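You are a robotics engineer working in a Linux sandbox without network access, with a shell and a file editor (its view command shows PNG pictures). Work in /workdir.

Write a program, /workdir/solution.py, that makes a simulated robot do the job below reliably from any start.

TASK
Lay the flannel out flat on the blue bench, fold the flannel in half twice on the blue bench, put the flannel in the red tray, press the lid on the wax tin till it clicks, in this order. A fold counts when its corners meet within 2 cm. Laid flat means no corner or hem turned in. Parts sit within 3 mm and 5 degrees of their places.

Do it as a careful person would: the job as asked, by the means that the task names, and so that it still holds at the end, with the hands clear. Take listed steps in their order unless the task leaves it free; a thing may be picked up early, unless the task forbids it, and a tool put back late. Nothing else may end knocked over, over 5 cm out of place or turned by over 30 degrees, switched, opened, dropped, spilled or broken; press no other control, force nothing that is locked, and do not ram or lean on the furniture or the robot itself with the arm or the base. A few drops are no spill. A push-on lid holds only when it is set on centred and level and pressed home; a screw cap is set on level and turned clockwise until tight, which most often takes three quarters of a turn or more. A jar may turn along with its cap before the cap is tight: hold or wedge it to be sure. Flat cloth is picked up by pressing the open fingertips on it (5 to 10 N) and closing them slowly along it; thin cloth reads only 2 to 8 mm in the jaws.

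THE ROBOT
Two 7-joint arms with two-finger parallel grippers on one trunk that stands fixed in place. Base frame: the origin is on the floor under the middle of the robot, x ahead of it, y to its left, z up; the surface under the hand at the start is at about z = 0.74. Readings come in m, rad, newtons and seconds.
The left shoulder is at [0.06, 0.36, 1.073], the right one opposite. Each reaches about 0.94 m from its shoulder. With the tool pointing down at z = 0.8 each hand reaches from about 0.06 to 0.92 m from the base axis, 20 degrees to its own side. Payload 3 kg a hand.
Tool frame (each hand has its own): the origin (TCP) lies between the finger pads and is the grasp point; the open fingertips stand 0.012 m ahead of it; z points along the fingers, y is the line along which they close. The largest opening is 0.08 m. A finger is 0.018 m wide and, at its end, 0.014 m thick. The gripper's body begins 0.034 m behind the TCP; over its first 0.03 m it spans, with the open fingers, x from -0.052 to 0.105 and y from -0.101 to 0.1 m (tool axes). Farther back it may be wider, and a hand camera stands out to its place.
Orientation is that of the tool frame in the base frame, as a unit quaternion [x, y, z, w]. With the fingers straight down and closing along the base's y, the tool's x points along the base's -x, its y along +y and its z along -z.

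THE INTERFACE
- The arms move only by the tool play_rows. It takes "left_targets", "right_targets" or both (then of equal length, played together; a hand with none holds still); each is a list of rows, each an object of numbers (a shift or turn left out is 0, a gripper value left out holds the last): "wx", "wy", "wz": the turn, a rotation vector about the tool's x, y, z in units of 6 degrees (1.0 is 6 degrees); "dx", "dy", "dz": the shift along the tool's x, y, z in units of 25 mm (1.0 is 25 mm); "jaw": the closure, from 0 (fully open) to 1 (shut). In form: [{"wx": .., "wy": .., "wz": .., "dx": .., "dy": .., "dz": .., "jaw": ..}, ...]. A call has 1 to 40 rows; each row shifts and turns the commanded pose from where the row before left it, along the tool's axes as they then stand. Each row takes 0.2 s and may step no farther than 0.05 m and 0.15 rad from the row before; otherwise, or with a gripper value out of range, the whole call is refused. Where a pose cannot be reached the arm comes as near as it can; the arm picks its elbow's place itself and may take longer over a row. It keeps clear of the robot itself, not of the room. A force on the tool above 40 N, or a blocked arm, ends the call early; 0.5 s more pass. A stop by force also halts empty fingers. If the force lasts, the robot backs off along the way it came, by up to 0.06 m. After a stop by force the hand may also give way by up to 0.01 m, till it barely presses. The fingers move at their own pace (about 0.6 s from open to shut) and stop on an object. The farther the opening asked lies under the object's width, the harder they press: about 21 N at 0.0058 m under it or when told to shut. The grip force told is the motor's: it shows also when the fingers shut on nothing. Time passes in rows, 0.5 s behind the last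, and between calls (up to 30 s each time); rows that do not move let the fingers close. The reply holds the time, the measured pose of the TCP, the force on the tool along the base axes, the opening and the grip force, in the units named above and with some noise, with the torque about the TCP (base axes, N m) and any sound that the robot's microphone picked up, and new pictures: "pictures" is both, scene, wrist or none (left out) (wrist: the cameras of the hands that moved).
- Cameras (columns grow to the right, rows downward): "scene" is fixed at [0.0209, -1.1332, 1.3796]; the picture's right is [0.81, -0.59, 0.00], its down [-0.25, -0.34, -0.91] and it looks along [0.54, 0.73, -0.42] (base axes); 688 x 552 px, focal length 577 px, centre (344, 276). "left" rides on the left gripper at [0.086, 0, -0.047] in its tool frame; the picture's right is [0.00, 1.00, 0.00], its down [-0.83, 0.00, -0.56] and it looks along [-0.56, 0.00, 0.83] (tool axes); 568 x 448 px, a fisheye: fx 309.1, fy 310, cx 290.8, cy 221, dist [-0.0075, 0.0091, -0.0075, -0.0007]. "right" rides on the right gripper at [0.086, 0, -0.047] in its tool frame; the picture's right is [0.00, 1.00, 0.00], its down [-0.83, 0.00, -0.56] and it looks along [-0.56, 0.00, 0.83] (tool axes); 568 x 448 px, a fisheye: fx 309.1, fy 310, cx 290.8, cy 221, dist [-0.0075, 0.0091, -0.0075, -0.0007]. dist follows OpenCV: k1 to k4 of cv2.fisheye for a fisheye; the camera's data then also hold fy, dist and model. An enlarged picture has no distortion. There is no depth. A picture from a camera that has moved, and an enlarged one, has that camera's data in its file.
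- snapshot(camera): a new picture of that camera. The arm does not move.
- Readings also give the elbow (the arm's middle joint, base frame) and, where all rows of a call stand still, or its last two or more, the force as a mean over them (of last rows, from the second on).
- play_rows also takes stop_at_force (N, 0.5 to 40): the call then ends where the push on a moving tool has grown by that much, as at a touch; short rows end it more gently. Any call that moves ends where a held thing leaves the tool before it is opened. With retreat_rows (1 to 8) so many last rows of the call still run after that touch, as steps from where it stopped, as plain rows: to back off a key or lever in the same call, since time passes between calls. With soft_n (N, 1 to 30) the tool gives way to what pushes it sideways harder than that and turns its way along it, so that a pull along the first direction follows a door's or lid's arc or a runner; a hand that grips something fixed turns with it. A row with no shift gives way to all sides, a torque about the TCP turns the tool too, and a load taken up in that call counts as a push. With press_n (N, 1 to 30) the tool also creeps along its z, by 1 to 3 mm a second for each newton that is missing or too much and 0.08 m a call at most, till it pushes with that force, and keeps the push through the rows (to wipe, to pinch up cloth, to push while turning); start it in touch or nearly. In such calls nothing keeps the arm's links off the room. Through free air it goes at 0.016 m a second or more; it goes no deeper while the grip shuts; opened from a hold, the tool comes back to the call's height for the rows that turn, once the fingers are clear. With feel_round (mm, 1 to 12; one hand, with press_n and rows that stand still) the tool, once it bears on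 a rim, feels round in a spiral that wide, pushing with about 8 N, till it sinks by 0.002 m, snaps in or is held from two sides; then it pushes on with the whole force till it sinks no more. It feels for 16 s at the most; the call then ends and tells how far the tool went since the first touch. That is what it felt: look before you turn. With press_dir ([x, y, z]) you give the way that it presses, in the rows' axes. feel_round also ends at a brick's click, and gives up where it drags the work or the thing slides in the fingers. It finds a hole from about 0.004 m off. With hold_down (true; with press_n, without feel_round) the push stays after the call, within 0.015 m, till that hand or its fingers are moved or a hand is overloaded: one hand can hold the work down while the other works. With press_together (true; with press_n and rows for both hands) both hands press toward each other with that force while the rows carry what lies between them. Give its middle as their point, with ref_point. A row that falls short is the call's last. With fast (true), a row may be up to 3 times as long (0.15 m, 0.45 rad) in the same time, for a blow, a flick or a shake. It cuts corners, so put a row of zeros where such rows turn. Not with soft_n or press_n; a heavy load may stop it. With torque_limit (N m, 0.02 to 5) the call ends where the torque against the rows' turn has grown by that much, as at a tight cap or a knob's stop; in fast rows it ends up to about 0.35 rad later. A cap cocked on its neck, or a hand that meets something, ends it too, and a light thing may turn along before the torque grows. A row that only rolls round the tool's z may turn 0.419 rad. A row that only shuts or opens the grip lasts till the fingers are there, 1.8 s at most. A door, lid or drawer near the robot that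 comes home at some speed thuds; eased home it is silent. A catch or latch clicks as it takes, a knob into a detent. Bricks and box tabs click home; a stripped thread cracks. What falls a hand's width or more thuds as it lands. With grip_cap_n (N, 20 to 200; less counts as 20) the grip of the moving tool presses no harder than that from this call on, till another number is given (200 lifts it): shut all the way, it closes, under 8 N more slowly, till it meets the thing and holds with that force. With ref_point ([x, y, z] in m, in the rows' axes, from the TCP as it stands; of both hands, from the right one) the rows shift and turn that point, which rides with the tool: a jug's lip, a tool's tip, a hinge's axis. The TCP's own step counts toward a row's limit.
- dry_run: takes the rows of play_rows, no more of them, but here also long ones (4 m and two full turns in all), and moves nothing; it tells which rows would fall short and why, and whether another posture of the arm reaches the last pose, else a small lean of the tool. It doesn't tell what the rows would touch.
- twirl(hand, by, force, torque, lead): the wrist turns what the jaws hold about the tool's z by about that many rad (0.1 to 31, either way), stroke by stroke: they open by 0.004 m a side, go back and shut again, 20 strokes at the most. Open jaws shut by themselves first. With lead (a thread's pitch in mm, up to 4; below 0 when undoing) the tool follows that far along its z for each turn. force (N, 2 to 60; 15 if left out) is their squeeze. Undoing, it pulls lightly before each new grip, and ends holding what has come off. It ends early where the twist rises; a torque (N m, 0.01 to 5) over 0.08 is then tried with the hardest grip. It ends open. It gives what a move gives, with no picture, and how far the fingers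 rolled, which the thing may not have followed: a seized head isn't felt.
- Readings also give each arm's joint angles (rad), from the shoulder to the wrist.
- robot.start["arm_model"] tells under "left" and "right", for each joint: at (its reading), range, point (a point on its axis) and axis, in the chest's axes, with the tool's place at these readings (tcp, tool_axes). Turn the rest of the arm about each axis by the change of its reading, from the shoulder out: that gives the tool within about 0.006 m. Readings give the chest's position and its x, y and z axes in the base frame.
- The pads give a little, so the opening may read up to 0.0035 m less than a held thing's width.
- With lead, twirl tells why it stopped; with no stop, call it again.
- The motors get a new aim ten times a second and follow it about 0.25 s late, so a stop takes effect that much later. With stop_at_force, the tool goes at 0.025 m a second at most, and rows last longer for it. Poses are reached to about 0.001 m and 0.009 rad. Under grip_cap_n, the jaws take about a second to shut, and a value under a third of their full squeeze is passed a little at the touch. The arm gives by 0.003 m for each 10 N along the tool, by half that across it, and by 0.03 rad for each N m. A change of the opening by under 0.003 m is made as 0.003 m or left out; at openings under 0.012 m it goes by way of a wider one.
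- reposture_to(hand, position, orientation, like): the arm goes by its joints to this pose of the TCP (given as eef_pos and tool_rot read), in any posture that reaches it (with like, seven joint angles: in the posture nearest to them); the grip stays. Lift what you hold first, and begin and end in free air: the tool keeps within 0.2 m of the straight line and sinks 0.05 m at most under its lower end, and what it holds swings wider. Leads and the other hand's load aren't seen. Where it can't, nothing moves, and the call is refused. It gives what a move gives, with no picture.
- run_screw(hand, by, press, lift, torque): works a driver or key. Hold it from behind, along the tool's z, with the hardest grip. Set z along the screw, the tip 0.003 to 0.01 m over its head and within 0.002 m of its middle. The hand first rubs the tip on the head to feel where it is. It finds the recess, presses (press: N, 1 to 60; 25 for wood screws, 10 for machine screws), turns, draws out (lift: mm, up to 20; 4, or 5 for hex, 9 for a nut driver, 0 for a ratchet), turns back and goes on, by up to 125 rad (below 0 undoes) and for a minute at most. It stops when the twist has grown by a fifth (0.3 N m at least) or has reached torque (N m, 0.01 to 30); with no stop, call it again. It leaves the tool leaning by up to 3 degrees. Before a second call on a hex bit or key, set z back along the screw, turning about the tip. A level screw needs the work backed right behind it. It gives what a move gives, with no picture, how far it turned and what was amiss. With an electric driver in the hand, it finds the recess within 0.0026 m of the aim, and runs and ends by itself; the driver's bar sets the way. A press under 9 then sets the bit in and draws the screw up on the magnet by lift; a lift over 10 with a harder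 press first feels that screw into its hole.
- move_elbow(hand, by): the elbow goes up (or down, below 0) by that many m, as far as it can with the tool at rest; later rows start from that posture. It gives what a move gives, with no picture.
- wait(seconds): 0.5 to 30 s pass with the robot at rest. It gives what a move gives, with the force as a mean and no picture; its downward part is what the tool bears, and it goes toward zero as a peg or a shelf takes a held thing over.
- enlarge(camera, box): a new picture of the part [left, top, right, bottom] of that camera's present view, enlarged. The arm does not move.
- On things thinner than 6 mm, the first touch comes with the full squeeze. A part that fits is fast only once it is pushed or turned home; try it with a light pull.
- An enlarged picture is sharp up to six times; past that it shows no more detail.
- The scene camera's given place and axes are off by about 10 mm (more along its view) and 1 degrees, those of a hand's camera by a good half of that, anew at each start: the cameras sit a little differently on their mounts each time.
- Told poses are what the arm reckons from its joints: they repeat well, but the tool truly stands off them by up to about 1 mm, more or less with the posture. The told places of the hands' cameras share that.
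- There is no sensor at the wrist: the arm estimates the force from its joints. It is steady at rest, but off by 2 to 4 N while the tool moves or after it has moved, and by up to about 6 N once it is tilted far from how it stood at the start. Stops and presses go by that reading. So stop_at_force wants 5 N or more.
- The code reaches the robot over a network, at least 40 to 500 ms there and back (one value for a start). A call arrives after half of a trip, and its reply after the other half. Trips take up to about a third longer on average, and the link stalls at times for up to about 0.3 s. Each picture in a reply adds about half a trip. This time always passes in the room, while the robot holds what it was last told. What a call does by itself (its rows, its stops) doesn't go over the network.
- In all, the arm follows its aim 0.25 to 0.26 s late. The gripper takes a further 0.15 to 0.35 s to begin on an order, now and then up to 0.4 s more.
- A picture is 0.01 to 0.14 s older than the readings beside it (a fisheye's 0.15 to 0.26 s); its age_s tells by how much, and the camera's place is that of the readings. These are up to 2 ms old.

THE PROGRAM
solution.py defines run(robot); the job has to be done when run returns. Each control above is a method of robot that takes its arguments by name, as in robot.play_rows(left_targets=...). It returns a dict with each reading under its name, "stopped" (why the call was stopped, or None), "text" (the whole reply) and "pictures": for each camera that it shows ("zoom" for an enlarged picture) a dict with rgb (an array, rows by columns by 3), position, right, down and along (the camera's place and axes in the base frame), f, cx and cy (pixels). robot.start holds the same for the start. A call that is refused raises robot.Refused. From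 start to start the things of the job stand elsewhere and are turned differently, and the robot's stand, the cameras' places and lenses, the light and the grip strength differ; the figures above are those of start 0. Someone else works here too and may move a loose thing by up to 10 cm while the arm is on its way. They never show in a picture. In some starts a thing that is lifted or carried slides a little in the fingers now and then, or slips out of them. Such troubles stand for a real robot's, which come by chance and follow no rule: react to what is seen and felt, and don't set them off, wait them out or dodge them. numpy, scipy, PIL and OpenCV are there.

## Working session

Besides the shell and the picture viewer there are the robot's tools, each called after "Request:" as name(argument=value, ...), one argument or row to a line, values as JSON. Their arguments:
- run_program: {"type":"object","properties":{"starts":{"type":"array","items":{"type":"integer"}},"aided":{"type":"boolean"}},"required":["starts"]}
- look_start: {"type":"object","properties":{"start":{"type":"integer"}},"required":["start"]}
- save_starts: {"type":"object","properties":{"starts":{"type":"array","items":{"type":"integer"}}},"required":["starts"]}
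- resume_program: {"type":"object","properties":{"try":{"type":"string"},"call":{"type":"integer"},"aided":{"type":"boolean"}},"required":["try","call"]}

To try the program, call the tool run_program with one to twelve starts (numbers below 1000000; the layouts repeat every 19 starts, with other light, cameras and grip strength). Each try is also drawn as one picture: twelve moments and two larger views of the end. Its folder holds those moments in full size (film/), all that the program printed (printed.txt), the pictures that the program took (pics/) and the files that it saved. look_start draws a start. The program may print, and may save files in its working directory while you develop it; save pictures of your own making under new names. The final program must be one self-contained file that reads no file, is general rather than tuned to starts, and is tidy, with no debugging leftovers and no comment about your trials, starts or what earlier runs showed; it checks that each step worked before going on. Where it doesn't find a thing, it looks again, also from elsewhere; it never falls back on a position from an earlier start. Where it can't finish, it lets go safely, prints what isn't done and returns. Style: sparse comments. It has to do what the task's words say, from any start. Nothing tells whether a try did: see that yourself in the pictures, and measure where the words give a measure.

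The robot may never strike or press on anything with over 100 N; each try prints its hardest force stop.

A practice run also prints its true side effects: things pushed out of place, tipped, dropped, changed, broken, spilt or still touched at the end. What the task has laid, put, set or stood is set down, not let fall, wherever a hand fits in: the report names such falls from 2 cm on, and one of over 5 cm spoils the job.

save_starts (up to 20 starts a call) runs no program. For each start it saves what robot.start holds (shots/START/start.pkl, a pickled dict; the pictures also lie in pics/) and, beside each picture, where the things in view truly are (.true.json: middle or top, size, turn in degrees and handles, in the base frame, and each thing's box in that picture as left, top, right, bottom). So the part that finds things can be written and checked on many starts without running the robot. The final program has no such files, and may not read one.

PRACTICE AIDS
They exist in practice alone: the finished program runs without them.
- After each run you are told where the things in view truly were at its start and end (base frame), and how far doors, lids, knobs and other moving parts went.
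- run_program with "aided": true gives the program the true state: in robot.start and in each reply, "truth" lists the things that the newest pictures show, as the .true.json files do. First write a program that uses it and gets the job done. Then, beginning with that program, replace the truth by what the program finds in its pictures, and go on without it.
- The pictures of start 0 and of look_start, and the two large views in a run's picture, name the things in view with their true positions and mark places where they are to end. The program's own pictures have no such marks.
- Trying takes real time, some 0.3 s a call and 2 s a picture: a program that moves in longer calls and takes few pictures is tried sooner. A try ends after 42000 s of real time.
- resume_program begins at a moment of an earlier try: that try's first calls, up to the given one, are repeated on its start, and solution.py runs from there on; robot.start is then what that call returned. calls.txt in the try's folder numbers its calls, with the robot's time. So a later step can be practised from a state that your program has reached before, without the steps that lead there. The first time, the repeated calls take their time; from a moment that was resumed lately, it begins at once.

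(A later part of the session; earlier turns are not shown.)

```bash
cd /workdir; cat src/b_vis.py src/c_find.py
```

```text
# ---------------------------------------------------------------- cameras

class View:
    """A hand camera's picture with its lens; mount corrects the told place (shift, turn) in the camera's axes."""

    def __init__(self, picture, hand, mount=None):
        self.rgb = np.ascontiguousarray(picture['rgb'])
        self.hand = hand
        self.k = np.array(picture['dist']) if picture.get('model') == 'fisheye' else None
        self.f = np.array([picture['f'], picture.get('fy', picture['f'])])
        self.c = np.array([picture['cx'], picture['cy']])
        self.above_fingers = self.c[1] + 0.29 * self.f[1]
        self.told_place = np.array(picture['position'], float)
        self.told_axes = Rotation.from_matrix(np.c_[picture['right'], picture['down'], picture['along']]).as_matrix()
        self.correct(np.zeros(6) if mount is None else mount)

    def correct(self, mount):
        self.place = self.told_place + self.told_axes @ mount[:3]
        self.axes = self.told_axes @ Rotation.from_rotvec(mount[3:6]).as_matrix()

    def bend(self, t):
        t2 = t * t
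        return t * (1 + t2 * (self.k[0] + t2 * (self.k[1] + t2 * (self.k[2] + t2 * self.k[3]))))

    def project(self, points):
        q = (np.asarray(points, float) - self.place) @ self.axes
        if self.k is None:
            scale = 1 / np.maximum(q[..., 2], 1e-6)
        else:
            r = np.hypot(q[..., 0], q[..., 1]) + 1e-12
            t = np.arctan2(r, q[..., 2])
            scale = np.where(t < 1.3, self.bend(t), 9.0) / r
        return q[..., :2] * scale[..., None] * self.f + self.c

    def rays(self, pixels):
        n = (np.asarray(pixels, float) - self.c) / self.f
        r = norm(n) + 1e-12
        t = np.arctan(r) if self.k is None else r.copy()
        for _ in range(0 if self.k is None else 4):
            t += r - self.bend(t)
        return np.concatenate([n * (np.sin(t) / r)[..., None], np.cos(t)[..., None]], -1) @ self.axes.T

    def hit(self, pixels, z):
        d = self.rays(pixels)
        return self.place + d * ((z - self.place[2]) / np.minimum(d[..., 2], -1e-3))[..., None]


class Grid:
    """A level raster over the bench; rows run along x, columns along y."""

    def __init__(self, low, high, step):
        self.low, self.step = np.array(low, float), step
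        self.shape = tuple(np.ceil((np.array(high) - self.low) / step).astype(int))
        self.xy = self.low + np.stack(np.mgrid[:self.shape[0], :self.shape[1]], -1) * step

    def at(self, cells):
        return self.low + np.asarray(cells, float)[..., ::-1] * self.step

    def cell(self, xy):
        return ((np.asarray(xy, float)[..., :2] - self.low) / self.step)[..., ::-1]

    def read(self, image, xy):
        c = np.rint(self.cell(xy)).astype(int)
        return image[np.clip(c[..., 1], 0, self.shape[0] - 1), np.clip(c[..., 0], 0, self.shape[1] - 1)]

    def warp(self, view, z, *images, lowest=None):
        """The images as seen from above on the level z, and where they cover the raster."""
        uv = view.project(np.dstack([self.xy, np.full(self.shape, z)])).astype(np.float32)
        h, w = view.rgb.shape[:2]
        seen = (uv[..., 0] > 1) & (uv[..., 0] < w - 2) & (uv[..., 1] > 1) & (uv[..., 1] < (lowest or h - 2))
        return (*(cv2.remap(image, uv[..., 0], uv[..., 1], cv2.INTER_LINEAR) for image in images), seen)


def tones(view, blur):
    """Yellowness and redness, both nearly independent of the brightness."""
    r, g, b = cv2.split(cv2.GaussianBlur(view.rgb.astype(np.float32), (0, 0), blur) + 6)
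    return ((r + g) / 2 - b) / ((r + g) / 2 + b), (r - g) / (r + g)


def disc(radius):
    return cv2.getStructuringElement(cv2.MORPH_ELLIPSE, (2 * int(radius) + 1,) * 2)


def grow(mask, radius):
    return cv2.dilate(mask.astype(np.uint8), disc(radius)) > 0


def shrink(mask, radius):
    return cv2.erode(mask.astype(np.uint8), disc(radius)) > 0


def largest(mask):
    n, labels, stats, _ = cv2.connectedComponentsWithStats(mask.astype(np.uint8), connectivity=4)
    return labels == 1 + np.argmax(stats[1:, 4]) if n > 1 else np.zeros(mask.shape, bool)


def local_mean(image, mask, sigma):
    w = mask.astype(np.float32)
    return cv2.GaussianBlur(image * w, (0, 0), sigma) / (cv2.GaussianBlur(w, (0, 0), sigma) + 1e-6)


def grain(view, grid, z):
    """The bench's fine mottling as seen from above, and where it is to be seen."""
    yellow, red = tones(view, 1.5)
    blue = ((yellow < -0.045) & (red < 0.02) & (view.rgb.max(2) > 45)).astype(np.float32)
    light, blue, seen = grid.warp(view, z, np.log(view.rgb.astype(np.float32).sum(2) + 10), blue)
    ok = shrink((blue > 0.99) & seen, 4).astype(np.float32)
    return np.clip((local_mean(light, ok, 1.0) - local_mean(light, ok, 5)) * ok, -0.03, 0.03), ok


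def match_grain(views, grid, z, reach):
    """Rows of (view, other view, likeness, pixel, other pixel) for patches of the bench that two views share."""
    maps = [grain(v, grid, z) for v in views]
    half, found = 20, []
    edge = half + reach
    cover = [cv2.blur(ok, (2 * half + 1,) * 2) for _, ok in maps]
    spots = [(i, j) for i in range(edge, grid.shape[0] - edge, 26) for j in range(edge, grid.shape[1] - edge, 26)]
    for a, b in ((a, b) for a in range(len(views)) for b in range(a)):
        for i, j in spots:
            if min(cover[a][i, j], cover[b][i, j]) < 0.85:
                continue
            score = cv2.matchTemplate(maps[b][0][i - edge:i + edge + 1, j - edge:j + edge + 1],
                                      maps[a][0][i - half:i + half + 1, j - half:j + half + 1], cv2.TM_CCOEFF_NORMED)
            _, best, _, (u, v) = cv2.minMaxLoc(score)
            if best < 0.3 or not (0 < u < 2 * reach and 0 < v < 2 * reach):
                continue
            du, dv = ((p - m) / (2 * (2 * best - p - m) + 1e-9) for m, p in
                      ((score[v, u - 1], score[v, u + 1]), (score[v - 1, u], score[v + 1, u])))
            here, there = grid.at([[j, i], [j + u + du - reach, i + v + dv - reach]])
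            found.append((a, b, best, *views[a].project([*here, z]), *views[b].project([*there, z])))
    return np.array(found).reshape(-1, 7)


def calibrate(views):
    """The mounts of both hand cameras, from how their views of the bench's grain fit together."""
    grid = Grid([0.2, -0.8], [1.05, 0.6], 0.002)
    spread = np.array(([0.005] * 3 + [0.01] * 3) * 2)
    x = np.zeros(12)

    def mount(x):
        mounts = dict(zip(HANDS, (x * spread).reshape(2, 6)))
        for v in views:
            v.correct(mounts[v.hand])
        return mounts

    def gaps(x):
        mount(x)
        out = np.zeros((len(pairs), 2))
        for n, v in enumerate(views):
            for side, sign in ((0, 1), (1, -1)):
                pick = pairs[:, side] == n
                out[pick] += sign * v.hit(pairs[pick, 3 + 2 * side:5 + 2 * side], BENCH)[:, :2]
        return out * pairs[:, 2:3]

    for reach, scale in ((20, 0.003), (8, 0.001), (3, 0.0006)):
        mount(x)
        pairs = match_grain(views, grid, BENCH, reach)
        if len(pairs) < 30:
            break
        x = least_squares(lambda x: np.r_[gaps(x).ravel() / scale, 0.6 * x], x, loss='cauchy').x
    log('CAL', len(pairs), (norm(gaps(x)) < 0.001).sum(), repr(x * spread))  # DBG
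    return mount(x)


# ---------------------------------------------------------------- finding things

def around(image, radius, n=16):
    """The image's values on a circle round each cell."""
    size = image.shape[::-1]
    return np.array([cv2.warpAffine(image, np.float32([[1, 0, -u], [0, 1, -v]]), size, borderMode=cv2.BORDER_REPLICATE)
                     for u, v in radius * heading(np.arange(n) * 360 / n)])


def best_cell(score, grid, seen, radius):
    score = np.where(shrink(seen, radius / grid.step), cv2.GaussianBlur(score, (0, 0), 0.8), -1)
    _, best, _, cell = cv2.minMaxLoc(score)
    return grid.at(cell), best


def spot_lid(view, grid, z):
    """The place of the lid's pale ring on the level z, and how well it shows."""
    light, seen = grid.warp(view, z, np.log(view.rgb[..., 0].astype(np.float32) + 20))
    inner, ring, outer = (around(light, (LID_RING + d) / grid.step) for d in (-0.006, 0, 0.0055))
    return best_cell(np.sort(ring - np.maximum(inner, outer), 0)[3:9].mean(0), grid, seen, 0.02)


def spot_tin(view, grid, z):
    """The place of the amber wax on the level z, and how well it shows."""
    yellow, seen = grid.warp(view, z, tones(view, 0.6)[0])
    yellow = np.clip(yellow, -0.05, 0.25)
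    inner, outer = (around(yellow, (TIN_RADIUS + d) / grid.step) for d in (-0.007, 0.006))
    step = np.minimum(inner, np.minimum(inner.min(0), yellow) + 0.05) - outer
    return best_cell(np.sort(step, 0)[3:9].mean(0), grid, seen, 0.025)


def tray_evidence(views, grid):
    """Positive where the views show red on the level of the tray's rim, negative where they show the bench."""
    red, blue = np.zeros((2,) + grid.shape, np.float32)
    for view in views:
        yellowness, redness = tones(view, 0.7)
        r, g, b = cv2.split(view.rgb.astype(np.float32))
        masks = (redness > 0.12) & (g - b < 0.3 * (r - g)) & (r > 40), (yellowness < -0.03) & (redness < 0.02) & (b > 45)
        *masks, seen = grid.warp(view, BENCH + TRAY_RIM, *np.float32(masks), lowest=view.above_fingers)
        red, blue = np.maximum(red, masks[0] * seen), np.maximum(blue, masks[1] * seen)
    return red * (1 - blue) - 0.5 * blue


def find_tray(evidence, grid):
    """The square that takes in most evidence: middle, turn and the share of it seen red."""
    side = round(TRAY_SIZE / grid.step) | 1

    def fit(turn):
        square = cv2.warpAffine(np.pad(np.ones((side, side), np.float32), side // 4),
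                                cv2.getRotationMatrix2D((side // 2 + side // 4,) * 2, turn, 1), (side + side // 4 * 2,) * 2)
        _, best, _, cell = cv2.minMaxLoc(cv2.filter2D(evidence, -1, square, borderType=cv2.BORDER_CONSTANT))
        return best / side ** 2 - 2e-5 * abs(turn), tuple(grid.at(cell)), turn

    turn = max(map(fit, range(-42, 46, 6)))[2]
    share, middle, turn = max(map(fit, range(turn - 3, turn + 4)))
    log('TRAY %.2f' % share, np.array(middle), turn)  # DBG
    return np.array(middle), turn, share


def near_edge(views, z):
    """The x of the bench's edge on the robot's side, and how well it shows."""
    grid = Grid([0.15, -0.6], [0.55, 0.3], 0.002)
    steps = []
    for view in views:
        light, seen = grid.warp(view, z, np.log(view.rgb.astype(np.float32) + 15))
        step = np.zeros(grid.shape)
        step[2:-2] = np.abs(light[4:] - light[:-4]).mean(2)
        steps.append(np.ma.array(step, mask=~shrink(seen, 3)))
    steps = np.ma.concatenate(steps, 1)
    profile = np.where(steps.count(1) > 100, np.ma.median(steps, 1).filled(0), 0)
    strong = np.flatnonzero((profile > 0.5 * profile.max()) & (profile == maximum_filter1d(profile, 9)))
    return grid.low[0] + strong[-1] * grid.step, profile.max()


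def cloth_share(view):
    """For each pixel, how far it is flannel: 0.5 on the outline."""
    yellow, red = tones(view, 0.6)
    sure = largest((yellow > 0.33) & (red < 0.2))
    n, labels = cv2.connectedComponents(shrink((yellow > 0.14) & (red < 0.2), 1).astype(np.uint8), connectivity=4)
    core = (np.bincount(labels[sure], minlength=n) > 30)[labels] & (labels > 0)
    if core.sum() < 50:
        return np.zeros(yellow.shape, np.float32)
    _, g, b = cv2.split(cv2.GaussianBlur(view.rgb.astype(np.float32), (0, 0), 0.6))
    inner, near = shrink(core, 1), grow(core, 4)
    high, low = (local_mean(g - b, mask, 4) for mask in (inner, ~near))
    return np.maximum(np.clip((g - b - low) / np.maximum(high - low, 15), 0, 1) * near, inner).astype(np.float32)


def flannel_at(view, spot):
    """Whether flannel is seen at a spot on the bench."""
    u, v = np.rint(view.project([*spot, BENCH])).astype(int)
    log('UNDER', view.hand, u, v, tones(view, 3)[0][v, u])  # DBG
    return tones(view, 3)[0][v, u] > 0.2


def outline(mask, grid):
    """The mask's outer border as points 1 mm apart, anticlockwise seen from above."""
    found = cv2.findContours(mask.astype(np.uint8), cv2.RETR_EXTERNAL, cv2.CHAIN_APPROX_NONE)[0]
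    p = gaussian_filter1d(grid.at(max(found, key=len)[:, 0]), 1.0, axis=0, mode='wrap')
    if cross(p, np.roll(p, -1, 0)).sum() < 0:
        p = p[::-1]
    p = np.vstack([p, p[:1]])
    s = np.r_[0, np.cumsum(norm(np.diff(p, axis=0)))]
    t = np.arange(0, s[-1], 0.001)
    return np.c_[np.interp(t, s, p[:, 0]), np.interp(t, s, p[:, 1])]


class Tip:
    """A convex point of an outline; arms run back and ahead from it."""

    def __init__(self, line, index):
        n = len(line)
        back, ahead = (fit_line(line[(index + way * np.arange(3, 20)) % n]) for way in (-1, 1))
        self.index = index
        self.arms = {-1: back[1], 1: ahead[1]}
        self.angle = np.degrees(np.arccos(np.clip(back[1] @ ahead[1], -1, 1)))
        self.point = meet(back, ahead) if 40 < self.angle < 140 else line[index]
        self.blunt = norm(line[(index + np.arange(-4, 5)) % n] - self.point).min()
        self.wavy = max(back[2], ahead[2])
        self.square = 78 < self.angle < 106 and self.blunt < 0.003 and self.wavy < 0.00045


class Cloth:
    """The flannel's footprint: what all the views that cover a spot show as flannel."""

    def __init__(self, views, z):
        self.z = z
        shares = [cloth_share(v) for v in views]
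        spots = np.vstack([v.hit(np.argwhere(s > 0.5)[::23, ::-1], z)[:, :2] for v, s in zip(views, shares)])
        spots = spots[norm(spots - [0.6, -0.1]) < 0.8]
        self.area, self.whole = 0.0, False
        self.views = views  # DBG
        if len(spots) < 20:
            return
        self.grid = Grid(spots.min(0) - 0.03, spots.max(0) + 0.03, 0.001)
        share, covered = np.ones(self.grid.shape, np.float32), np.zeros(self.grid.shape, bool)
        for view, s in zip(views, shares):
            s, seen = self.grid.warp(view, z, s, lowest=view.above_fingers)
            share = np.where(seen, np.minimum(share, s), share)
            covered |= seen
        self.mask = largest((share > 0.5) & covered)
        self.area = self.mask.sum() * 1e-6
        if self.area < 0.003:
            return
        self.whole = not (grow(self.mask, 2) & ~covered).any()
        self.middle = self.grid.xy[self.mask].mean(0)
        self.depth = cv2.distanceTransform(self.mask.astype(np.uint8), cv2.DIST_L2, 3) * 0.001
        self.line = line = outline(self.mask, self.grid)
        a, b = line - np.roll(line, 9, 0), np.roll(line, -9, 0) - line
        self.along = unit(a + b)
        self.bend = gaussian_filter1d(np.arctan2(cross(a, b), (a * b).sum(1)), 1.0, mode='wrap')
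        peaks = (self.bend > 0.6) & (self.bend == maximum_filter1d(self.bend, 13, mode='wrap'))
        self.tips = [Tip(line, i) for i in np.flatnonzero(peaks)]

    def still_there(self, views, margin):
        """Whether newer views still show flannel all over the footprint."""
        for view in views:
            yellow, seen = self.grid.warp(view, self.z, tones(view, 1.0)[0], lowest=view.above_fingers)
            bare = (self.depth > margin) & seen & (yellow < 0)
            bare.sum() > 50 and log('BARE', bare.sum())  # DBG
            if bare.sum() > 300:
                return False
        return True

    def hem(self, tip, way):
        """How many mm the outline runs on from a tip without a sharp turn."""
        ahead = (tip.index + way * np.arange(14, 380)) % len(self.line)
        heads = self.along[ahead] * way
        so_far = unit(self.line[ahead] - tip.point)
        off = (heads * so_far).sum(1) < np.cos(np.radians(32))
        off[:-8] &= off[8:]
        return 14 + (int(np.argmax(off)) if off.any() else len(off))

    def under(self, p):
        """How far inside the outline both open fingertips come down."""
        return self.grid.read(self.depth, fingertips(p)).min()

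    def quad(self):
        """The corners of the four straight sides that fit the outline best, and how far it strays from them."""
        box = cv2.boxPoints(cv2.minAreaRect((self.line * 1000).astype(np.float32))).astype(float) / 1000
        corners = box if cross(box[1] - box[0], box[2] - box[1]) > 0 else box[::-1]
        for _ in range(2):
            away = np.array([to_segment(self.line, a, b) for a, b in zip(corners, np.roll(corners, -1, 0))])
            plain = norm(self.line[:, None] - corners).min(1) > 0.012
            sides = [self.line[plain & (away.argmin(0) == k)] for k in range(4)]
            if min(map(len, sides)) < 20:
                return corners, 1.0
            lines = [fit_line(side) for side in sides]
            corners = np.array([meet(lines[k - 1], lines[k]) for k in range(4)])
        away = np.array([to_segment(self.line, a, b) for a, b in zip(corners, np.roll(corners, -1, 0))])
        return corners, away.min(0).max()


def fingertips(p):
    return p[:2] + np.outer([-1, 1], (PINCH / 2 + 0.003) * heading(p[3] + 90))


def fit_ring(view, image, rough, z, radius, edge):
    """The circle (x, y, radius) of a bright ring, or of a bright disc's edge, on the level z, or None."""
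    rays = heading(np.arange(0, 360, 5.0))
    radii = radius + np.arange(-0.005, 0.005, 0.0001)
    circle = np.r_[rough, radius]
    for _ in range(2):
        spots = circle[:2] + radii[:, None] * rays[:, None]
        uv = view.project(np.dstack([spots, np.full(spots.shape[:2], z)])).astype(np.float32)
        profile = cv2.remap(image, uv[..., 0], uv[..., 1], cv2.INTER_LINEAR)
        strength = gaussian_filter1d(-profile if edge else profile, 5, axis=1, order=int(edge), mode='nearest')
        rim = spots[np.arange(len(rays)), strength.argmax(1)]
        circle = least_squares(lambda c: (norm(rim - c[:2]) - c[2]) / 0.0002, circle, loss='cauchy', x_scale=0.001).x
    scatter = np.median(abs(norm(rim - circle[:2]) - circle[2]))
    log('RING', circle, scatter.round(5))  # DBG
    return circle if scatter < 0.0005 and abs(circle[2] - radius) < 0.003 else None


def find_lid(view, near, z, within=0.11):
    rough, score = spot_lid(view, Grid(near - within, near + within, 0.001), z)
    return fit_ring(view, view.rgb[..., 0].astype(np.float32), rough, z, LID_RING, False) if score > 0.06 else None


def find_tin(view, near, z, within=0.11):
    rough, score = spot_tin(view, Grid(near - within, near + within, 0.001), z)
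    return fit_ring(view, tones(view, 0.6)[0], rough, z, TIN_RADIUS - 0.001, True) if score > 0.15 else None
```

```bash
cd /workdir; cat src/f_lid.py; cat dev/m1.py dev/build.sh dev/cal.sh dev/r1.py dev/hs.py dev/fb.py dev/sh.py; ls
```

```text
# ---------------------------------------------------------------- the lid

class Lid:
    HAND = 'right'
    GRIP = BENCH + 0.0145
    CARRY = GRIP + TIN_HEIGHT + 0.018
    SEATED = GRIP + TIN_HEIGHT - 0.0075

    def __init__(self, cell):
        self.cell, self.arms, self.bench = cell, cell.arms, cell.bench
        self.yaw = 0.0

    def over(self, xy, z, **options):
        return self.arms.move({self.HAND: pose(xy, z, self.yaw)}, **options)

    def view(self, xy, z):
        return self.cell.views(self.over(xy, z, rest=2, pictures='wrist'))[0]

    def height(self):
        return self.arms.place(self.HAND)[2]

    def holding(self):
        return abs(self.arms.width(self.HAND) - 2 * LID_RADIUS) < 0.005

    def park(self):
        self.arms.move(*self.cell.route(Pair([0.42, -0.05], 0, 0.7, [0, 0]), 1.0), opening=0.08)

    def locate(self, name, find, z):
        """A thing's middle, from two opposite views, in which the camera's errors cancel."""
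        near = getattr(self.bench, name)
        for _ in range(3 if near is not None else 0):
            easy, found = easy_yaw(self.HAND, near), []
            for self.yaw in sorted((easy - 90, easy + 90), key=lambda yaw: abs(yaw - self.yaw)):
                found.append(find(self.view(near, z + 0.09), near, z))
            seen = [circle[:2] for circle in found if circle is not None]
            if not seen:
                break
            before, near = near, np.mean(seen, 0)
            log('FOUND', name, seen, near, {k: o['centre'] for k, o in self.arms.truth.items() if 'wax' in k})  # DBG
            if len(seen) == 2 and norm(seen[0] - seen[1]) < 0.012 and norm(near - before) < 0.02:
                setattr(self.bench, name, near)
                return near
        setattr(self.bench, name, None)
        self.cell.find_things()
        self.park()
        raise Mishap(f'the {name} is not to be seen')

    def in_hand(self, view):
        """The lid's ring in the tool's axes, as (x, y, radius), or None."""
        tcp = self.arms.place(self.HAND)
        circle = find_lid(view, tcp[:2], tcp[2] - self.GRIP + BENCH + LID_HEIGHT, 0.035)
        if circle is not None:
            return np.r_[self.arms.rotation(self.HAND).inv().apply([*(circle[:2] - tcp[:2]), 0])[:2], circle[2]]

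    def pick_up(self, lid, tin):
        """Grips the lid; returns how it lies in the fingers."""
        easy = easy_yaw(self.HAND, (lid + tin) / 2)
        self.yaw = easy + wrap(bearing(lid - tin) - easy, 180)
        circle = find_lid(self.view(lid, BENCH + 0.07), lid, BENCH + LID_HEIGHT)
        if circle is None or norm(circle[:2] - lid) > 0.007:
            raise Mishap('the lid has moved')
        self.over(lid, self.GRIP + 0.018)
        if self.over(lid, self.GRIP, stop_at_force=9)['stopped']:
            raise Mishap('something is in the way of the fingers')
        self.arms.jaws([self.HAND], 0, grip_cap_n=35)
        ring = self.in_hand(self.view(lid, self.GRIP + 0.002))
        if not self.holding() or ring is None or norm(ring[:2]) > 0.008:
            raise Mishap('the grip on the lid is off')
        return ring

    def check_grip(self, view, ring):
        now = self.in_hand(view) if self.holding() else None
        log('INHAND', ring, now)  # DBG
        if now is None or norm(now[:2] - ring[:2]) > 0.0012 or abs(now[2] - ring[2]) > 0.0004:
            raise Mishap('the lid has slipped')

    def set_on(self, lid, tin, ring):
        self.over(lid, self.CARRY)
        view = self.view(tin + 0.06 * heading(self.yaw), self.CARRY)
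        self.check_grip(view, ring)
        circle = find_tin(view, tin, BENCH + TIN_HEIGHT)
        if circle is None or norm(circle[:2] - tin) > 0.008:
            raise Mishap('the tin has moved')
        self.check_grip(self.view(tin, self.CARRY - 0.008), ring)
        self.over(tin, self.SEATED, step=0.003, stop_at_force=6)
        self.arms.stay([self.HAND], 4, press_n=7)
        if self.holding() and self.height() > self.SEATED + 0.002:
            self.arms.stay([self.HAND], 6, press_n=8, feel_round=3)
        if not self.holding() or self.height() > self.SEATED + 0.002:
            raise Mishap('the lid does not go on')

    def press_home(self):
        """Presses till it clicks: first in the grip, then with the shut fingers on its middle."""
        arms, hands = self.arms, [self.HAND]
        middle = arms.place(self.HAND)[:2]
        for force in (18, 30):
            if not arms.clicked:
                arms.stay(hands, 6, press_n=force)
        arms.jaws(hands, 0.075)
        self.over(middle, self.CARRY)
        if not arms.clicked:
            arms.jaws(hands, 0)
            self.over(middle, self.SEATED + 0.008, stop_at_force=9)
            arms.stay(hands, 8, press_n=30)
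            if not arms.clicked:
                arms.play({self.HAND: [dict(dz=0.04)] * 8})
            self.over(middle, self.CARRY)
            arms.jaws(hands, 0.08)

    def let_go(self):
        """Puts the lid back where it lay, if it is still held."""
        if self.arms.width(self.HAND) < 0.07:
            if self.holding():
                self.over(self.arms.place(self.HAND), self.CARRY + 0.01 if self.height() > self.GRIP + 0.01 else self.height())
                self.over(self.bench.lid, self.height())
                self.over(self.bench.lid, self.GRIP, stop_at_force=6)
            self.arms.jaws([self.HAND], 0.08)
        self.over(self.arms.place(self.HAND), max(self.height(), HOVER))

    def do(self):
        self.park()
        for _ in range(8):
            try:
                tin = self.locate('tin', find_tin, BENCH + TIN_HEIGHT)
                lid = self.locate('lid', find_lid, BENCH + LID_HEIGHT)
                ring = self.pick_up(lid, tin)
                self.arms.clicked = False
                self.set_on(lid, tin, ring)
                break
            except Mishap as mishap:
                log('MISHAP', mishap)  # DBG
                trouble = mishap
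                self.let_go()
        else:
            raise GiveUp(trouble)
        self.press_home()
        top = BENCH + TIN_HEIGHT + 0.003
        if find_lid(self.view(tin, top + 0.09), tin, top) is None or not self.arms.clicked:
            raise GiveUp('the lid has not clicked home')
        log('LID DONE', {k: (o['centre'], o['tilt']) for k, o in self.arms.truth.items() if 'wax' in k})  # DBG
        self.park()
MOST = 11


def run(robot):
    cell = Cell(robot)
    cell.begin()
    for job in (Flannel, Lid):
        try:
            job(cell).do()
            print('done', job.__name__, cell.arms.state['t'])
        except GiveUp as e:
            print('gave up', e)
#!/bin/bash
cd /workdir; F=""; for n in "$@"; do F="$F dev/$n.py"; done; cat src/[a-f]_*.py $F > solution.py; python3 -m py_compile solution.py && wc -l solution.py
#!/bin/bash
# embeds a run's calibration for resumed runs
cd /workdir; python3 -c "
import sys
print('CAL = pickle.loads(%r)' % open('runs/$1/cal.pkl','rb').read())
print('STAGE, CREASE, MOST, SPOT = $2, $3, $4, $5')" > dev/cal.py
def run(robot):
    cell = Cell(robot)
    cell.mounts, _, edge, tray, tin, lid = CAL
    cell.bench = b = Bench(edge)
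    b.tray, b.tin, b.lid = tray, tin, lid
    b.map_room()
    cell.spot = np.array(SPOT)
    f = Flannel(cell)
    f.stage, f.crease = STAGE, heading(CREASE)
    try:
        f.do()
    except GiveUp as e:
        print('gave up', e)
    for l in open('log.txt'):
        if l.startswith(('UNDER', '    TRUE', 'STAGE', 'MISHAP', 'HOLD')):
            print(l.strip()[:150])
        elif ' w0.00' in l:
            print('   ', l.split()[:3:2], [x for x in l.split() if x[0] in 'wg' and x[1].isdigit()])
import sys,glob,re
for d in sorted(glob.glob(f'/workdir/runs/{sys.argv[1]}*')):
    out=[];w='';t=0
    for l in open(d+'/log.txt'):
        if l.startswith('#') and ' t=' in l:
            ws=re.findall(r' w(\S+) g(\S+)',l)
            if ws and max(float(a) for a,_ in ws)<0.02: w='/'.join('%.0f'%(float(a)*1e4) for a,_ in ws)
            m=re.search(r't=(\S+)',l); t=float(m.group(1))
        if l.startswith('STAGE'): p=l.split(); out.append(f"{'['+w+']' if w else ''} | {p[1] if p[1]!='-1' else ''}@{p[3]} a{p[5][-4:].lstrip('0')}"); w=''
        if l.startswith('HOLD'): out.append(' '.join(x for x in l.split()[1:3] if x[0].isalpha() or x in '01'))
        if l.startswith('TAUT'): out.append('T%.0f'%(float(l.split()[1])*100))
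        if l.startswith('MISHAP'): out.append('!'+l[7:].strip()[-24:].replace(' ','_'))
        if l.startswith('LID DONE'): out.append('LID')
    print(d.split('/')[-1][4:],'t=%.0f'%t,' '.join(out))
"""Signed corner offsets of each fold: top minus bottom along the drag and across it, at hang and at the end."""
import sys,re,glob,numpy as np
np.set_printoptions(precision=1,suppress=True,linewidth=200)
H=lambda a:np.array([np.cos(np.radians(a)),np.sin(np.radians(a))])
for d in sorted(sum((glob.glob(f'/workdir/runs/{r}*') for r in sys.argv[1:]),[])):
    L=open(d+'/log.txt').read().splitlines()
    tr=lambda l:np.array(eval(re.search(r'\[\[.*\]\]',l).group(0)))
    for i,l in enumerate(L):
        if not l.startswith('HOLD fold'): continue
        j=next((k for k in range(i+1,len(L)) if L[k].startswith('STAGE')),len(L))
        T=[tr(x) for x in L[i:j] if 'TRUE' in x]
        if len(T)<3 or any('MISHAP' in x for x in L[i:j]): print(d[-11:],l[:11],[x for x in L[i:j] if 'MISHAP' in x]); continue
        n=[float(x) for x in re.findall(r'-?\d+\.?\d*(?:e-?\d+)?',l)]
        st,mid,t0,end,t1=int(n[0]),np.array(n[1:3]),n[3],np.array(n[4:6]),n[6]
        way=np.sign((end-T[-1][:,:2].mean(0))@H(t1))
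        u=(T[0][:,:2]-mid)@H(t0)*way; v=(T[0][:,:2]-mid)@H(t0+90)
        w=re.findall(r' w(0\.\d+)',[x for x in L[i:j] if x.startswith('#') and re.search(r' w0\.00',x)][-1])
        order=np.lexsort((v,u>0))   # top pair first
        out=[]
        for C in (T[1],T[-1]):
            U=(C[:,:2]-end)@H(t1)*way; V=(C[:,:2]-end)@H(t1+90)
            out.append((U[order]*1e3,V[order]*1e3,C[order,2]))
        print(d[-11:],'fold',st,'way',way,'w',w,'before u',u[order]*1e3,'v',v[order]*1e3)
        print('      hang z',(out[0][2]-.74)*1e3,'v',out[0][1]-out[0][1].mean(),' end u',out[1][0],'v',out[1][1],'z',(out[1][2]-.74)*1e3)
"""Short view of a log."""
import sys,re,glob
for d in sorted(glob.glob(f'/workdir/runs/{sys.argv[1]}*')):
    L=open(d+'/log.txt').read().splitlines()
    a,b=(int(x) for x in sys.argv[2:4]) if len(sys.argv)>3 else (0,1e9)
    n=0
    for l in L:
        m=re.match(r'#(\d+) (\S+) t=(\S+) real=(\S+) stop=(.*?) l:',l)
        if l.startswith('#'): n=int(l[1:].split()[0])
        if not a<=n<=b: continue
        if m:
            P=re.findall(r'([lr]):\[([^\]]*)\] F\[([^\]]*)\] w(\S+) g(\S+)',l)
            print('#%s t=%s'%(m[1],m[3]),*['%s %s Fz%s w%.1f g%.0f'%(h,' '.join('%.3f'%float(v) for v in p.split()[:3]),F.split(',')[2],float(w)*1e3,float(g)) for h,p,F,w,g in P],'' if m[5]=='None' else m[5][:95])
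        elif not l.startswith(('TRAY','SITE')): print(l[:170])
__pycache__
dev
mont.py
pics
runs
shots
solution.py
src
start0
tmp
```

```bash
cd /workdir; cp -r src tmp/src_v3; diff tmp/src_v2/e_job.py src/e_job.py; python3 dev/hs.py 019; cat dev/ag.py dev/ds.py dev/dm.py | head -80; ls dev
```

```text
75a76,77
> FOLD_PINCH = ((8, PINCH), (18, PINCH))
> TIP = ((0.012, 0), (0.022, -0.008))
123c125
<     def pinch(self, pair, cloth, hands=HANDS):
---
>     def pinch(self, pair, cloth, hands=HANDS, force=7, opening=PINCH):
126,127c128,129
<         self.hover(pair, cloth)
<         self.reach_down(pair, hands, 7)
---
>         self.hover(pair, cloth, opening)
>         self.reach_down(pair, hands, force)
130c132
<             arms.slide(pair.at(0), 7)
---
>             arms.slide(pair.at(0), force)
132,133c134,135
<             if min(arms.force(h)[2] for h in hands) < 3.5:
<                 self.press(hands, 7)
---
>             if min(arms.force(h)[2] for h in hands) < force / 2:
>                 self.press(hands, force)
135,136c137,138
<             rows = {h: [dict(jaw=closure(o), dx=1e-4) for o in np.linspace(arms.width(h), 0, steps + 2)[1:]] + [dict(jaw=1.0)] for h in hands}
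<             if not arms.play(rows, grip_cap_n=200)['stopped']:
---
>             rows = {h: [dict(jaw=closure(o * (o > 0.016))) for o in np.linspace(arms.width(h), 0, steps + 2)[1:]] for h in hands}
>             if not arms.play(rows, grip_cap_n=20)['stopped']:
179,181c181,187
<         """Opens the leading fingers alone, so that the crease sinks ahead and the layers stay as they are."""
<         self.arms.jaws_beside(hands, 0.024, -ahead)
<         self.arms.move({h: self.arms.pose(h) + np.r_[0.008 * ahead, 0.06, 0, 0] for h in hands})
---
>         """Opens the leading fingers alone and tips the crease over with the others, which evens the layers out."""
>         arms = self.arms
>         arms.jaws_beside(hands, 0.03, -ahead)
>         self.stage > LOOSE and self.arms.stay(HANDS, 1, pictures='wrist')  # DBG
>         start = {h: arms.pose(h) for h in hands}
>         arms.move(*({h: p + np.r_[d * ahead, z, 0, 0] for h, p in start.items()} for d, z in TIP), step=0.006, stop_at_force=12)
>         arms.move({h: arms.pose(h) + [0, 0, 0.06, 0, 0] for h in hands})
186,188c192,195
<         self.touch_down(self.arms.pair().at(TOUCH), 5)
<         self.arms.jaws(HANDS, PINCH)
<         self.arms.slide(pair.at(0), 5)
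---
>         self.arms.jaws(HANDS, 0.013)
>         self.touch_down(self.arms.pair().at(TOUCH), 7)
>         self.arms.jaws(HANDS, PINCH + 0.01)
>         self.arms.slide(pair.at(0), 7)
340c347
<             lines, width, inner_bend = [middles[::2], middles[1::2]], CLOTH, 0.003
---
>             lines, width = [middles[::2], middles[1::2]], CLOTH
343c350
<             profile = [(0.225, 0.185), (0.2, 0.15), (0.15, 0.1), (0.04, 0.022), (0, 0.012)]
---
>             run_up = 0.225
345c352
<             lines, width, inner_bend = [middles[::2]], half, 0.005
---
>             lines, width = [middles[::2]], half
348c355,358
<             profile = [(0.265, 0.185), (0.24, 0.15), (0.185, 0.1), (0.07, 0.024), (0, 0.015)]
---
>             run_up = 0.24
>         # The hems touch down while the hands move nearly level; a steeper way would tuck them under.
>         profile = [(run_up - d, z) for d, z in ((-0.03, 0.175), (0, 0.148), (0.04, 0.138), (0.08, 0.122), (0.12, 0.092), (0.16, 0.05))]
>         profile += [(0.03, 0.02), (0, 0.013)]
352,354c362
<             for end, way in self.bench.sites(pair, (half, width), turns, ways, then, run_up=profile[1][0] - 0.15) if pair else ():
<                 # The half that comes to lie on top takes the inner bend, so it is given less.
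<                 start = pair.but(middle=pair.middle - way * heading(pair.turn) * inner_bend)
---
>             for end, way in self.bench.sites(pair, (half, width), turns, ways, then, run_up=run_up - 0.15) if pair else ():
356c364
<                 path = self.approach(start) + [start.at(TOUCH + 0.21)] + self.path(start, TOUCH + 0.21, track)
---
>                 path = self.approach(pair) + [pair.at(TOUCH + 0.21)] + self.path(pair, TOUCH + 0.21, track)
358c366
<                     return start, track
---
>                     return pair, track
369c377,380
<         self.pinch(pair, cloth)
---
>         self.pinch(pair, cloth, HANDS, *FOLD_PINCH[self.stage])
>         reply = self.carry(pair.at(TOUCH + 0.05), rest=1, pictures='wrist')
>         if any(flannel_at(view, pair.at(0)[view.hand][:2]) for view in self.cell.views(reply)):
>             raise Mishap('the lower layer has stayed behind')
start1 t=379  | @5 a.33 rim T26 [17/27] | @20 a.66 hem T25 [23/21] | 0@39 a.98 fold 0 [23/23] | @55 a.47 whole T25 [21/21] | 0@75 a1.01 fold 0 [23/25] | 1@90 a.49 fold 1 [17/23] | @105 a.31 shake left  | @117 a.19 shake right  | @131 a.20 rim !an_arm_fell_short LID
start11 t=414  | @5 a.28 rim T22 [27/25] | @21 a.56 rim T39 [32/15] | @37 a.51 hem T18 [23/23] | @54 a.77 whole T24 [32/40] | @74 a.76 whole T25 [23/23] | 0@92 a.99 fold 0 [23/25] | 1@107 a.49 fold 1 [29/25] | @122 a.26 shake right  | @133 a.22 rim !_is_now_the_measured_one [25/34] | @150 a.23 rim T16 [23/25] | @166 a.39 rim T25 LID
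start12 t=342  | @5 a.28 rim T28 [29/36] | @19 a.40 rim T25 [22/25] | @39 a.79 rim T27 [22/25] | @58 a.80 whole T25 [22/22] | 0@76 a1.00 fold 0 [25/25] | 1@91 a.51 fold 1 [68/68] | 2@106 a.26 stow  | 3@122 a.24 LID
start14 t=486  | @5 a.22 rim T22 [40/20] | @23 a.29 rim T25 [50/30] | @39 a.36 rim T36 [63/30] | @55 a.39 rim T35 [30/20] | @73 a.36 rim T27 [26/30] | @88 a.43 rim !and_has_lost_the_flannel [30/0] | @103 a.30 rim !an_arm_fell_short [26/30] | @117 a.30 rim T36 [23/26] | @138 a.56 rim T34 [30/40] | @154 a.49 rim T28 [102/69] | @169 a.54 rim T32 LID
start3 t=473  | @4 a.25 rim T20 [25/25] | @18 a.31 rim T31 [32/24] | @34 a.63 hem T20 [25/22] | @53 a.89 rim T30 [22/34] | @68 a.68 hem T21 [22/22] | @88 a.99 wipe [0/0] | @99 a.92 whole T26 [22/25] | 0@118 a1.01 fold 0 !a_pinch_has_missed [0/25] | @129 a.91 whole again T25 [24/22] | 0@147 a1.01 fold 0 [24/25] | @162 a.49 hem T24 LID
start4 t=521  | @5 a.27 rim T33 [20/37] | @24 a.38 hem T22 [22/42] | @45 a.43 shake right  | @57 a.24 rim !an_arm_fell_short [24/33] | @75 a.26 rim T25 [29/24] | @92 a.22 rim T18 [51/20] | @112 a.30 rim T28 [18/24] | @127 a.64 rim !a_pinch_has_missed [0/31] | @138 a.63 hem T26 [48/29] | @158 a.66 rim T31 [24/18] | @174 a.53 rim T27 LID
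import sys,glob,re,numpy as np,os
os.chdir('/workdir/tmp'); exec(open('/workdir/src/a_core.py').read())
rows=[]
for d in sorted(sum((glob.glob(f'/workdir/runs/{r}*') for r in sys.argv[1:]),[])):
    L=open(d+'/log.txt').read().splitlines()
    for i,l in enumerate(L):
        if not l.startswith('HOLD') or 'shake' in l or 'stow' in l or 'wipe' in l: continue
        j=next((k for k in range(i+1,len(L)) if L[k].startswith('STAGE')),len(L))
        P=[]
        for x in L[i:j]:
            m=re.findall(r'[lr]:\[([^\]]*)\]',x)
            if len(m)==2:
                p=[np.array(a.split(),float) for a in m]
                if p[0][2]<0.765 and p[1][2]<0.765: P.append(p)
                elif P: break
        if not P: continue
        a,b=P[-1]
        bad=any('other arm' in x or 'was blocked' in x for x in L[i:j] if 'dry' not in x)
        far=max((0,1),key=lambda k:norm([a,b][k][:2]-SHOULDER[HANDS[k]][:2]))
        s=SHOULDER[HANDS[far]][:2]; f=[a,b][far][:2]; n=[a,b][1-far][:2]
        rows.append((float(arm_gap(a[:2],b[:2])),norm(f-s)-(n-s)@unit(f-s),norm(a[:2]-b[:2]),body_gap(a,b),bad,d[-11:],l[:12],a.round(2),b.round(2)))
for r in sorted(rows,key=lambda r:r[0])[:42]: print('gap %.3f stagger %.3f span %.3f body %.3f'%r[:4],'BAD' if r[4] else '   ',*r[5:])
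import sys,glob,cv2
sys.path.insert(0,'/workdir'); from mont import mont
fs=sum((sorted(glob.glob(f'/workdir/runs/{r}/d[0-9]*.png')) for r in sys.argv[1:]),[])
ims=[cv2.imread(f)[40:440,90:500] for f in fs]
cv2.imwrite('/workdir/tmp/m.png',mont(ims,6,325,[f.split('start')[1][:-4] for f in fs]))
import sys,glob,cv2,os
sys.path.insert(0,'/workdir'); from mont import mont
r=sys.argv[1]; w=int(sys.argv[2]) if len(sys.argv)>2 else 300
rows=[sorted(glob.glob(d+'/d[0-9]*.png')) for d in sorted(glob.glob(f'/workdir/runs/{r}*'))]
n=int(sys.argv[3]) if len(sys.argv)>3 else max(map(len,rows))
import numpy as np
ims=[];lab=[]
for row in rows:
    for k in range(-(-len(row)//n)*n):
        if k<len(row): ims.append(row[k]); lab.append(row[k].split('/')[-2][9:]+' '+os.path.basename(row[k])[:-4])
        else: ims.append(np.zeros((10,100,3),np.uint8)); lab.append('')
cv2.imwrite('/workdir/tmp/m.png',mont(ims,n,w,lab))
ag.py
build.sh
cal.py
cal.sh
cl.py
col.py
cor.py
dm.py
ds.py
e1.py
e2.py
e3.py
e4.py
e5.py
ex.py
fa.py
fake.py
fakebot.py
fb.py
fk.sh
hs.py
l1.py
lay.py
lg.sh
lib0.py
log.txt
m1.py
m2.py
p1.py
p2.py
q1.py
r1.py
sh.py
show.py
t1.py
t2.py
t3.py
t4.py
t5.py
t6.py
t7.py
t8.py
t9.py
tl.py
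tr.py
tv.py
vis.py
which.py
x1.py
x2.py
x3.py
x4.py
x5.py
x6.py
x7.py
xl.py
zc.py
```

```bash
cd /workdir; python3 dev/ds.py 019_start14 019_start4 019_start3; grep -h STATE runs/019_start14/log.txt runs/019_start4/log.txt | cut -c1-260
```

```text
STATE 1 call 6 area 0.22 [(142, 0.0, 0.69, False), (122, 1.2, 0.79, False), (114, 2.4, 0.84, False), (96, 1.2, 0.2, (71, 39)), (83, 1.8, 0.13, (39, 47)), (113, 0.2, 0.64, False), (121, 0.2, 0.64, False), (167, 0.0, 1.11, False), (127, 0.7, 0.57, False), (89, 3
STATE 2 call 24 area 0.29 [(131, 0.4, 0.12, False), (93, 1.9, 0.38, (173, 254)), (169, 0.0, 0.86, False), (82, 4.4, 0.64, False), (139, 2.8, 1.44, False), (104, 1.0, 0.55, False)]
STATE 3 call 40 area 0.36 [(95, 2.4, 0.54, False), (130, 1.2, 0.29, False), (108, 1.4, 0.22, False), (109, 1.6, 0.23, False), (129, 0.7, 0.54, False), (126, 0.5, 0.64, False)]
STATE 4 call 56 area 0.39 [(57, 6.2, 1.2, False), (122, 0.9, 0.32, False), (180, 0.0, 0.96, False), (128, 1.0, 0.21, False), (152, 0.0, 0.87, False), (137, 0.5, 0.69, False), (124, 0.8, 0.47, False)]
STATE 5 call 74 area 0.36 [(122, 1.1, 0.27, False), (91, 1.6, 0.07, (235, 39)), (115, 2.2, 0.3, False), (166, 0.0, 0.75, False), (177, 0.0, 0.73, False), (89, 2.1, 0.86, False), (127, 0.8, 0.58, False), (123, 0.9, 0.49, False)]
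STATE 6 call 89 area 0.43 [(8, 0.0, 0.89, False), (119, 1.2, 0.3, False), (101, 1.7, 0.18, (272, 254)), (107, 1.2, 0.25, False)]
STATE 7 call 105 area 0.30 [(123, 1.4, 0.26, False), (121, 1.6, 0.26, False), (161, 0.0, 1.35, False), (87, 2.3, 0.46, False), (107, 2.7, 0.56, False), (151, 0.0, 1.45, False), (79, 2.5, 0.34, (117, 101))]
STATE 8 call 118 area 0.30 [(130, 0.4, 1.28, False), (126, 0.8, 1.05, False), (141, 0.0, 1.25, False), (54, 4.4, 0.48, False), (95, 2.3, 0.32, (109, 51)), (156, 0.0, 0.9, False)]
STATE 9 call 139 area 0.56 [(134, 0.6, 0.35, False), (84, 2.3, 0.19, (290, 26)), (118, 1.7, 0.32, False), (135, 0.5, 0.4, False), (131, 0.2, 0.47, False), (100, 1.9, 0.32, (34, 67)), (108, 1.0, 0.21, False), (119, 0.7, 0.36, False)]
STATE 10 call 155 area 0.49 [(130, 1.0, 0.24, False), (129, 1.0, 0.43, False), (83, 1.4, 0.15, (49, 28)), (116, 1.3, 0.28, False), (102, 1.8, 0.64, False), (112, 1.1, 0.22, False), (140, 0.1, 0.38, False)]
STATE 11 call 170 area 0.54 [(150, 0.0, 0.58, False), (122, 0.4, 0.6, False), (87, 1.4, 0.32, (41, 27)), (106, 0.4, 0.67, False), (124, 0.7, 1.02, False)]
STATE 12 call 186 area 0.31 [(123, 1.3, 0.77, False), (73, 4.1, 0.62, False), (112, 2.7, 0.91, False), (110, 0.1, 1.03, False), (71, 0.3, 0.48, False), (78, 2.1, 0.37, (30, 89)), (120, 0.9, 0.47, False)]
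STATE 1 call 6 area 0.27 [(141, 0.0, 1.76, False), (97, 0.7, 1.43, False), (84, 1.7, 0.12, (91, 93)), (135, 0.4, 0.89, False), (106, 1.3, 1.22, False), (141, 0.0, 0.76, False), (131, 0.6, 1.16, False), (116, 0.4, 1.74, False), (89, 2.2, 0.27, (80, 134)), (131,
STATE 2 call 25 area 0.38 [(85, 3.0, 0.6, False), (114, 0.3, 0.16, False), (177, 0.0, 0.76, False), (159, 0.0, 0.44, False), (82, 2.7, 0.35, (375, 306)), (89, 1.5, 0.08, (305, 196))]
STATE 3 call 45 area 0.43 [(83, 1.6, 0.15, (291, 302)), (77, 2.2, 0.69, False), (96, 2.0, 0.24, (23, 46)), (106, 3.0, 0.42, (46, 298))]
STATE 4 call 58 area 0.24 [(62, 4.3, 0.84, False), (179, 0.0, 1.98, False), (82, 3.1, 0.29, False), (137, 0.4, 0.4, False), (25, 0.0, 0.35, False), (151, 0.0, 0.74, False), (130, 1.3, 0.2, False), (90, 1.5, 0.1, (106, 140))]
STATE 5 call 76 area 0.26 [(115, 1.7, 1.01, False), (5, 0.0, 0.42, False), (70, 2.5, 0.29, False), (65, 3.0, 0.59, False), (84, 1.9, 0.08, (93, 191))]
STATE 6 call 93 area 0.22 [(149, 0.0, 0.78, False), (77, 1.0, 0.17, False), (148, 0.0, 0.7, False), (169, 0.0, 1.11, False), (92, 1.6, 0.12, (217, 28)), (124, 0.6, 0.37, False), (90, 1.0, 0.1, (167, 142))]
STATE 7 call 113 area 0.30 [(107, 1.0, 0.59, False), (71, 2.6, 0.14, False), (100, 0.8, 0.17, (57, 169)), (122, 0.5, 0.87, False), (103, 1.1, 0.21, (176, 96)), (94, 1.7, 0.12, (98, 44))]
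STATE 8 call 128 area 0.64 [(88, 1.5, 0.25, (42, 346)), (80, 3.7, 0.46, False), (148, 0.0, 0.61, False), (164, 0.0, 1.28, False)]
STATE 9 call 139 area 0.63 [(178, 0.0, 1.39, False), (82, 2.7, 0.38, (42, 354)), (130, 1.1, 0.09, False), (100, 1.2, 0.17, (329, 170)), (139, 0.6, 0.54, False)]
STATE 10 call 159 area 0.66 [(93, 2.0, 0.38, (45, 358)), (105, 1.2, 0.42, (340, 53)), (133, 0.7, 0.56, False), (115, 1.4, 0.45, False), (138, 0.2, 0.39, False)]
STATE 11 call 175 area 0.53 [(93, 1.9, 0.3, (246, 20)), (113, 1.3, 0.35, False), (119, 0.8, 0.26, False), (122, 1.0, 0.21, False), (93, 1.6, 0.14, (38, 40)), (136, 0.4, 0.51, False)]
STATE 12 call 190 area 0.53 [(138, 3.2, 1.35, False), (63, 5.6, 0.78, False), (99, 3.0, 1.33, False), (118, 1.5, 0.17, False), (83, 1.3, 0.21, (127, 51)), (81, 2.4, 0.14, (225, 226))]
```

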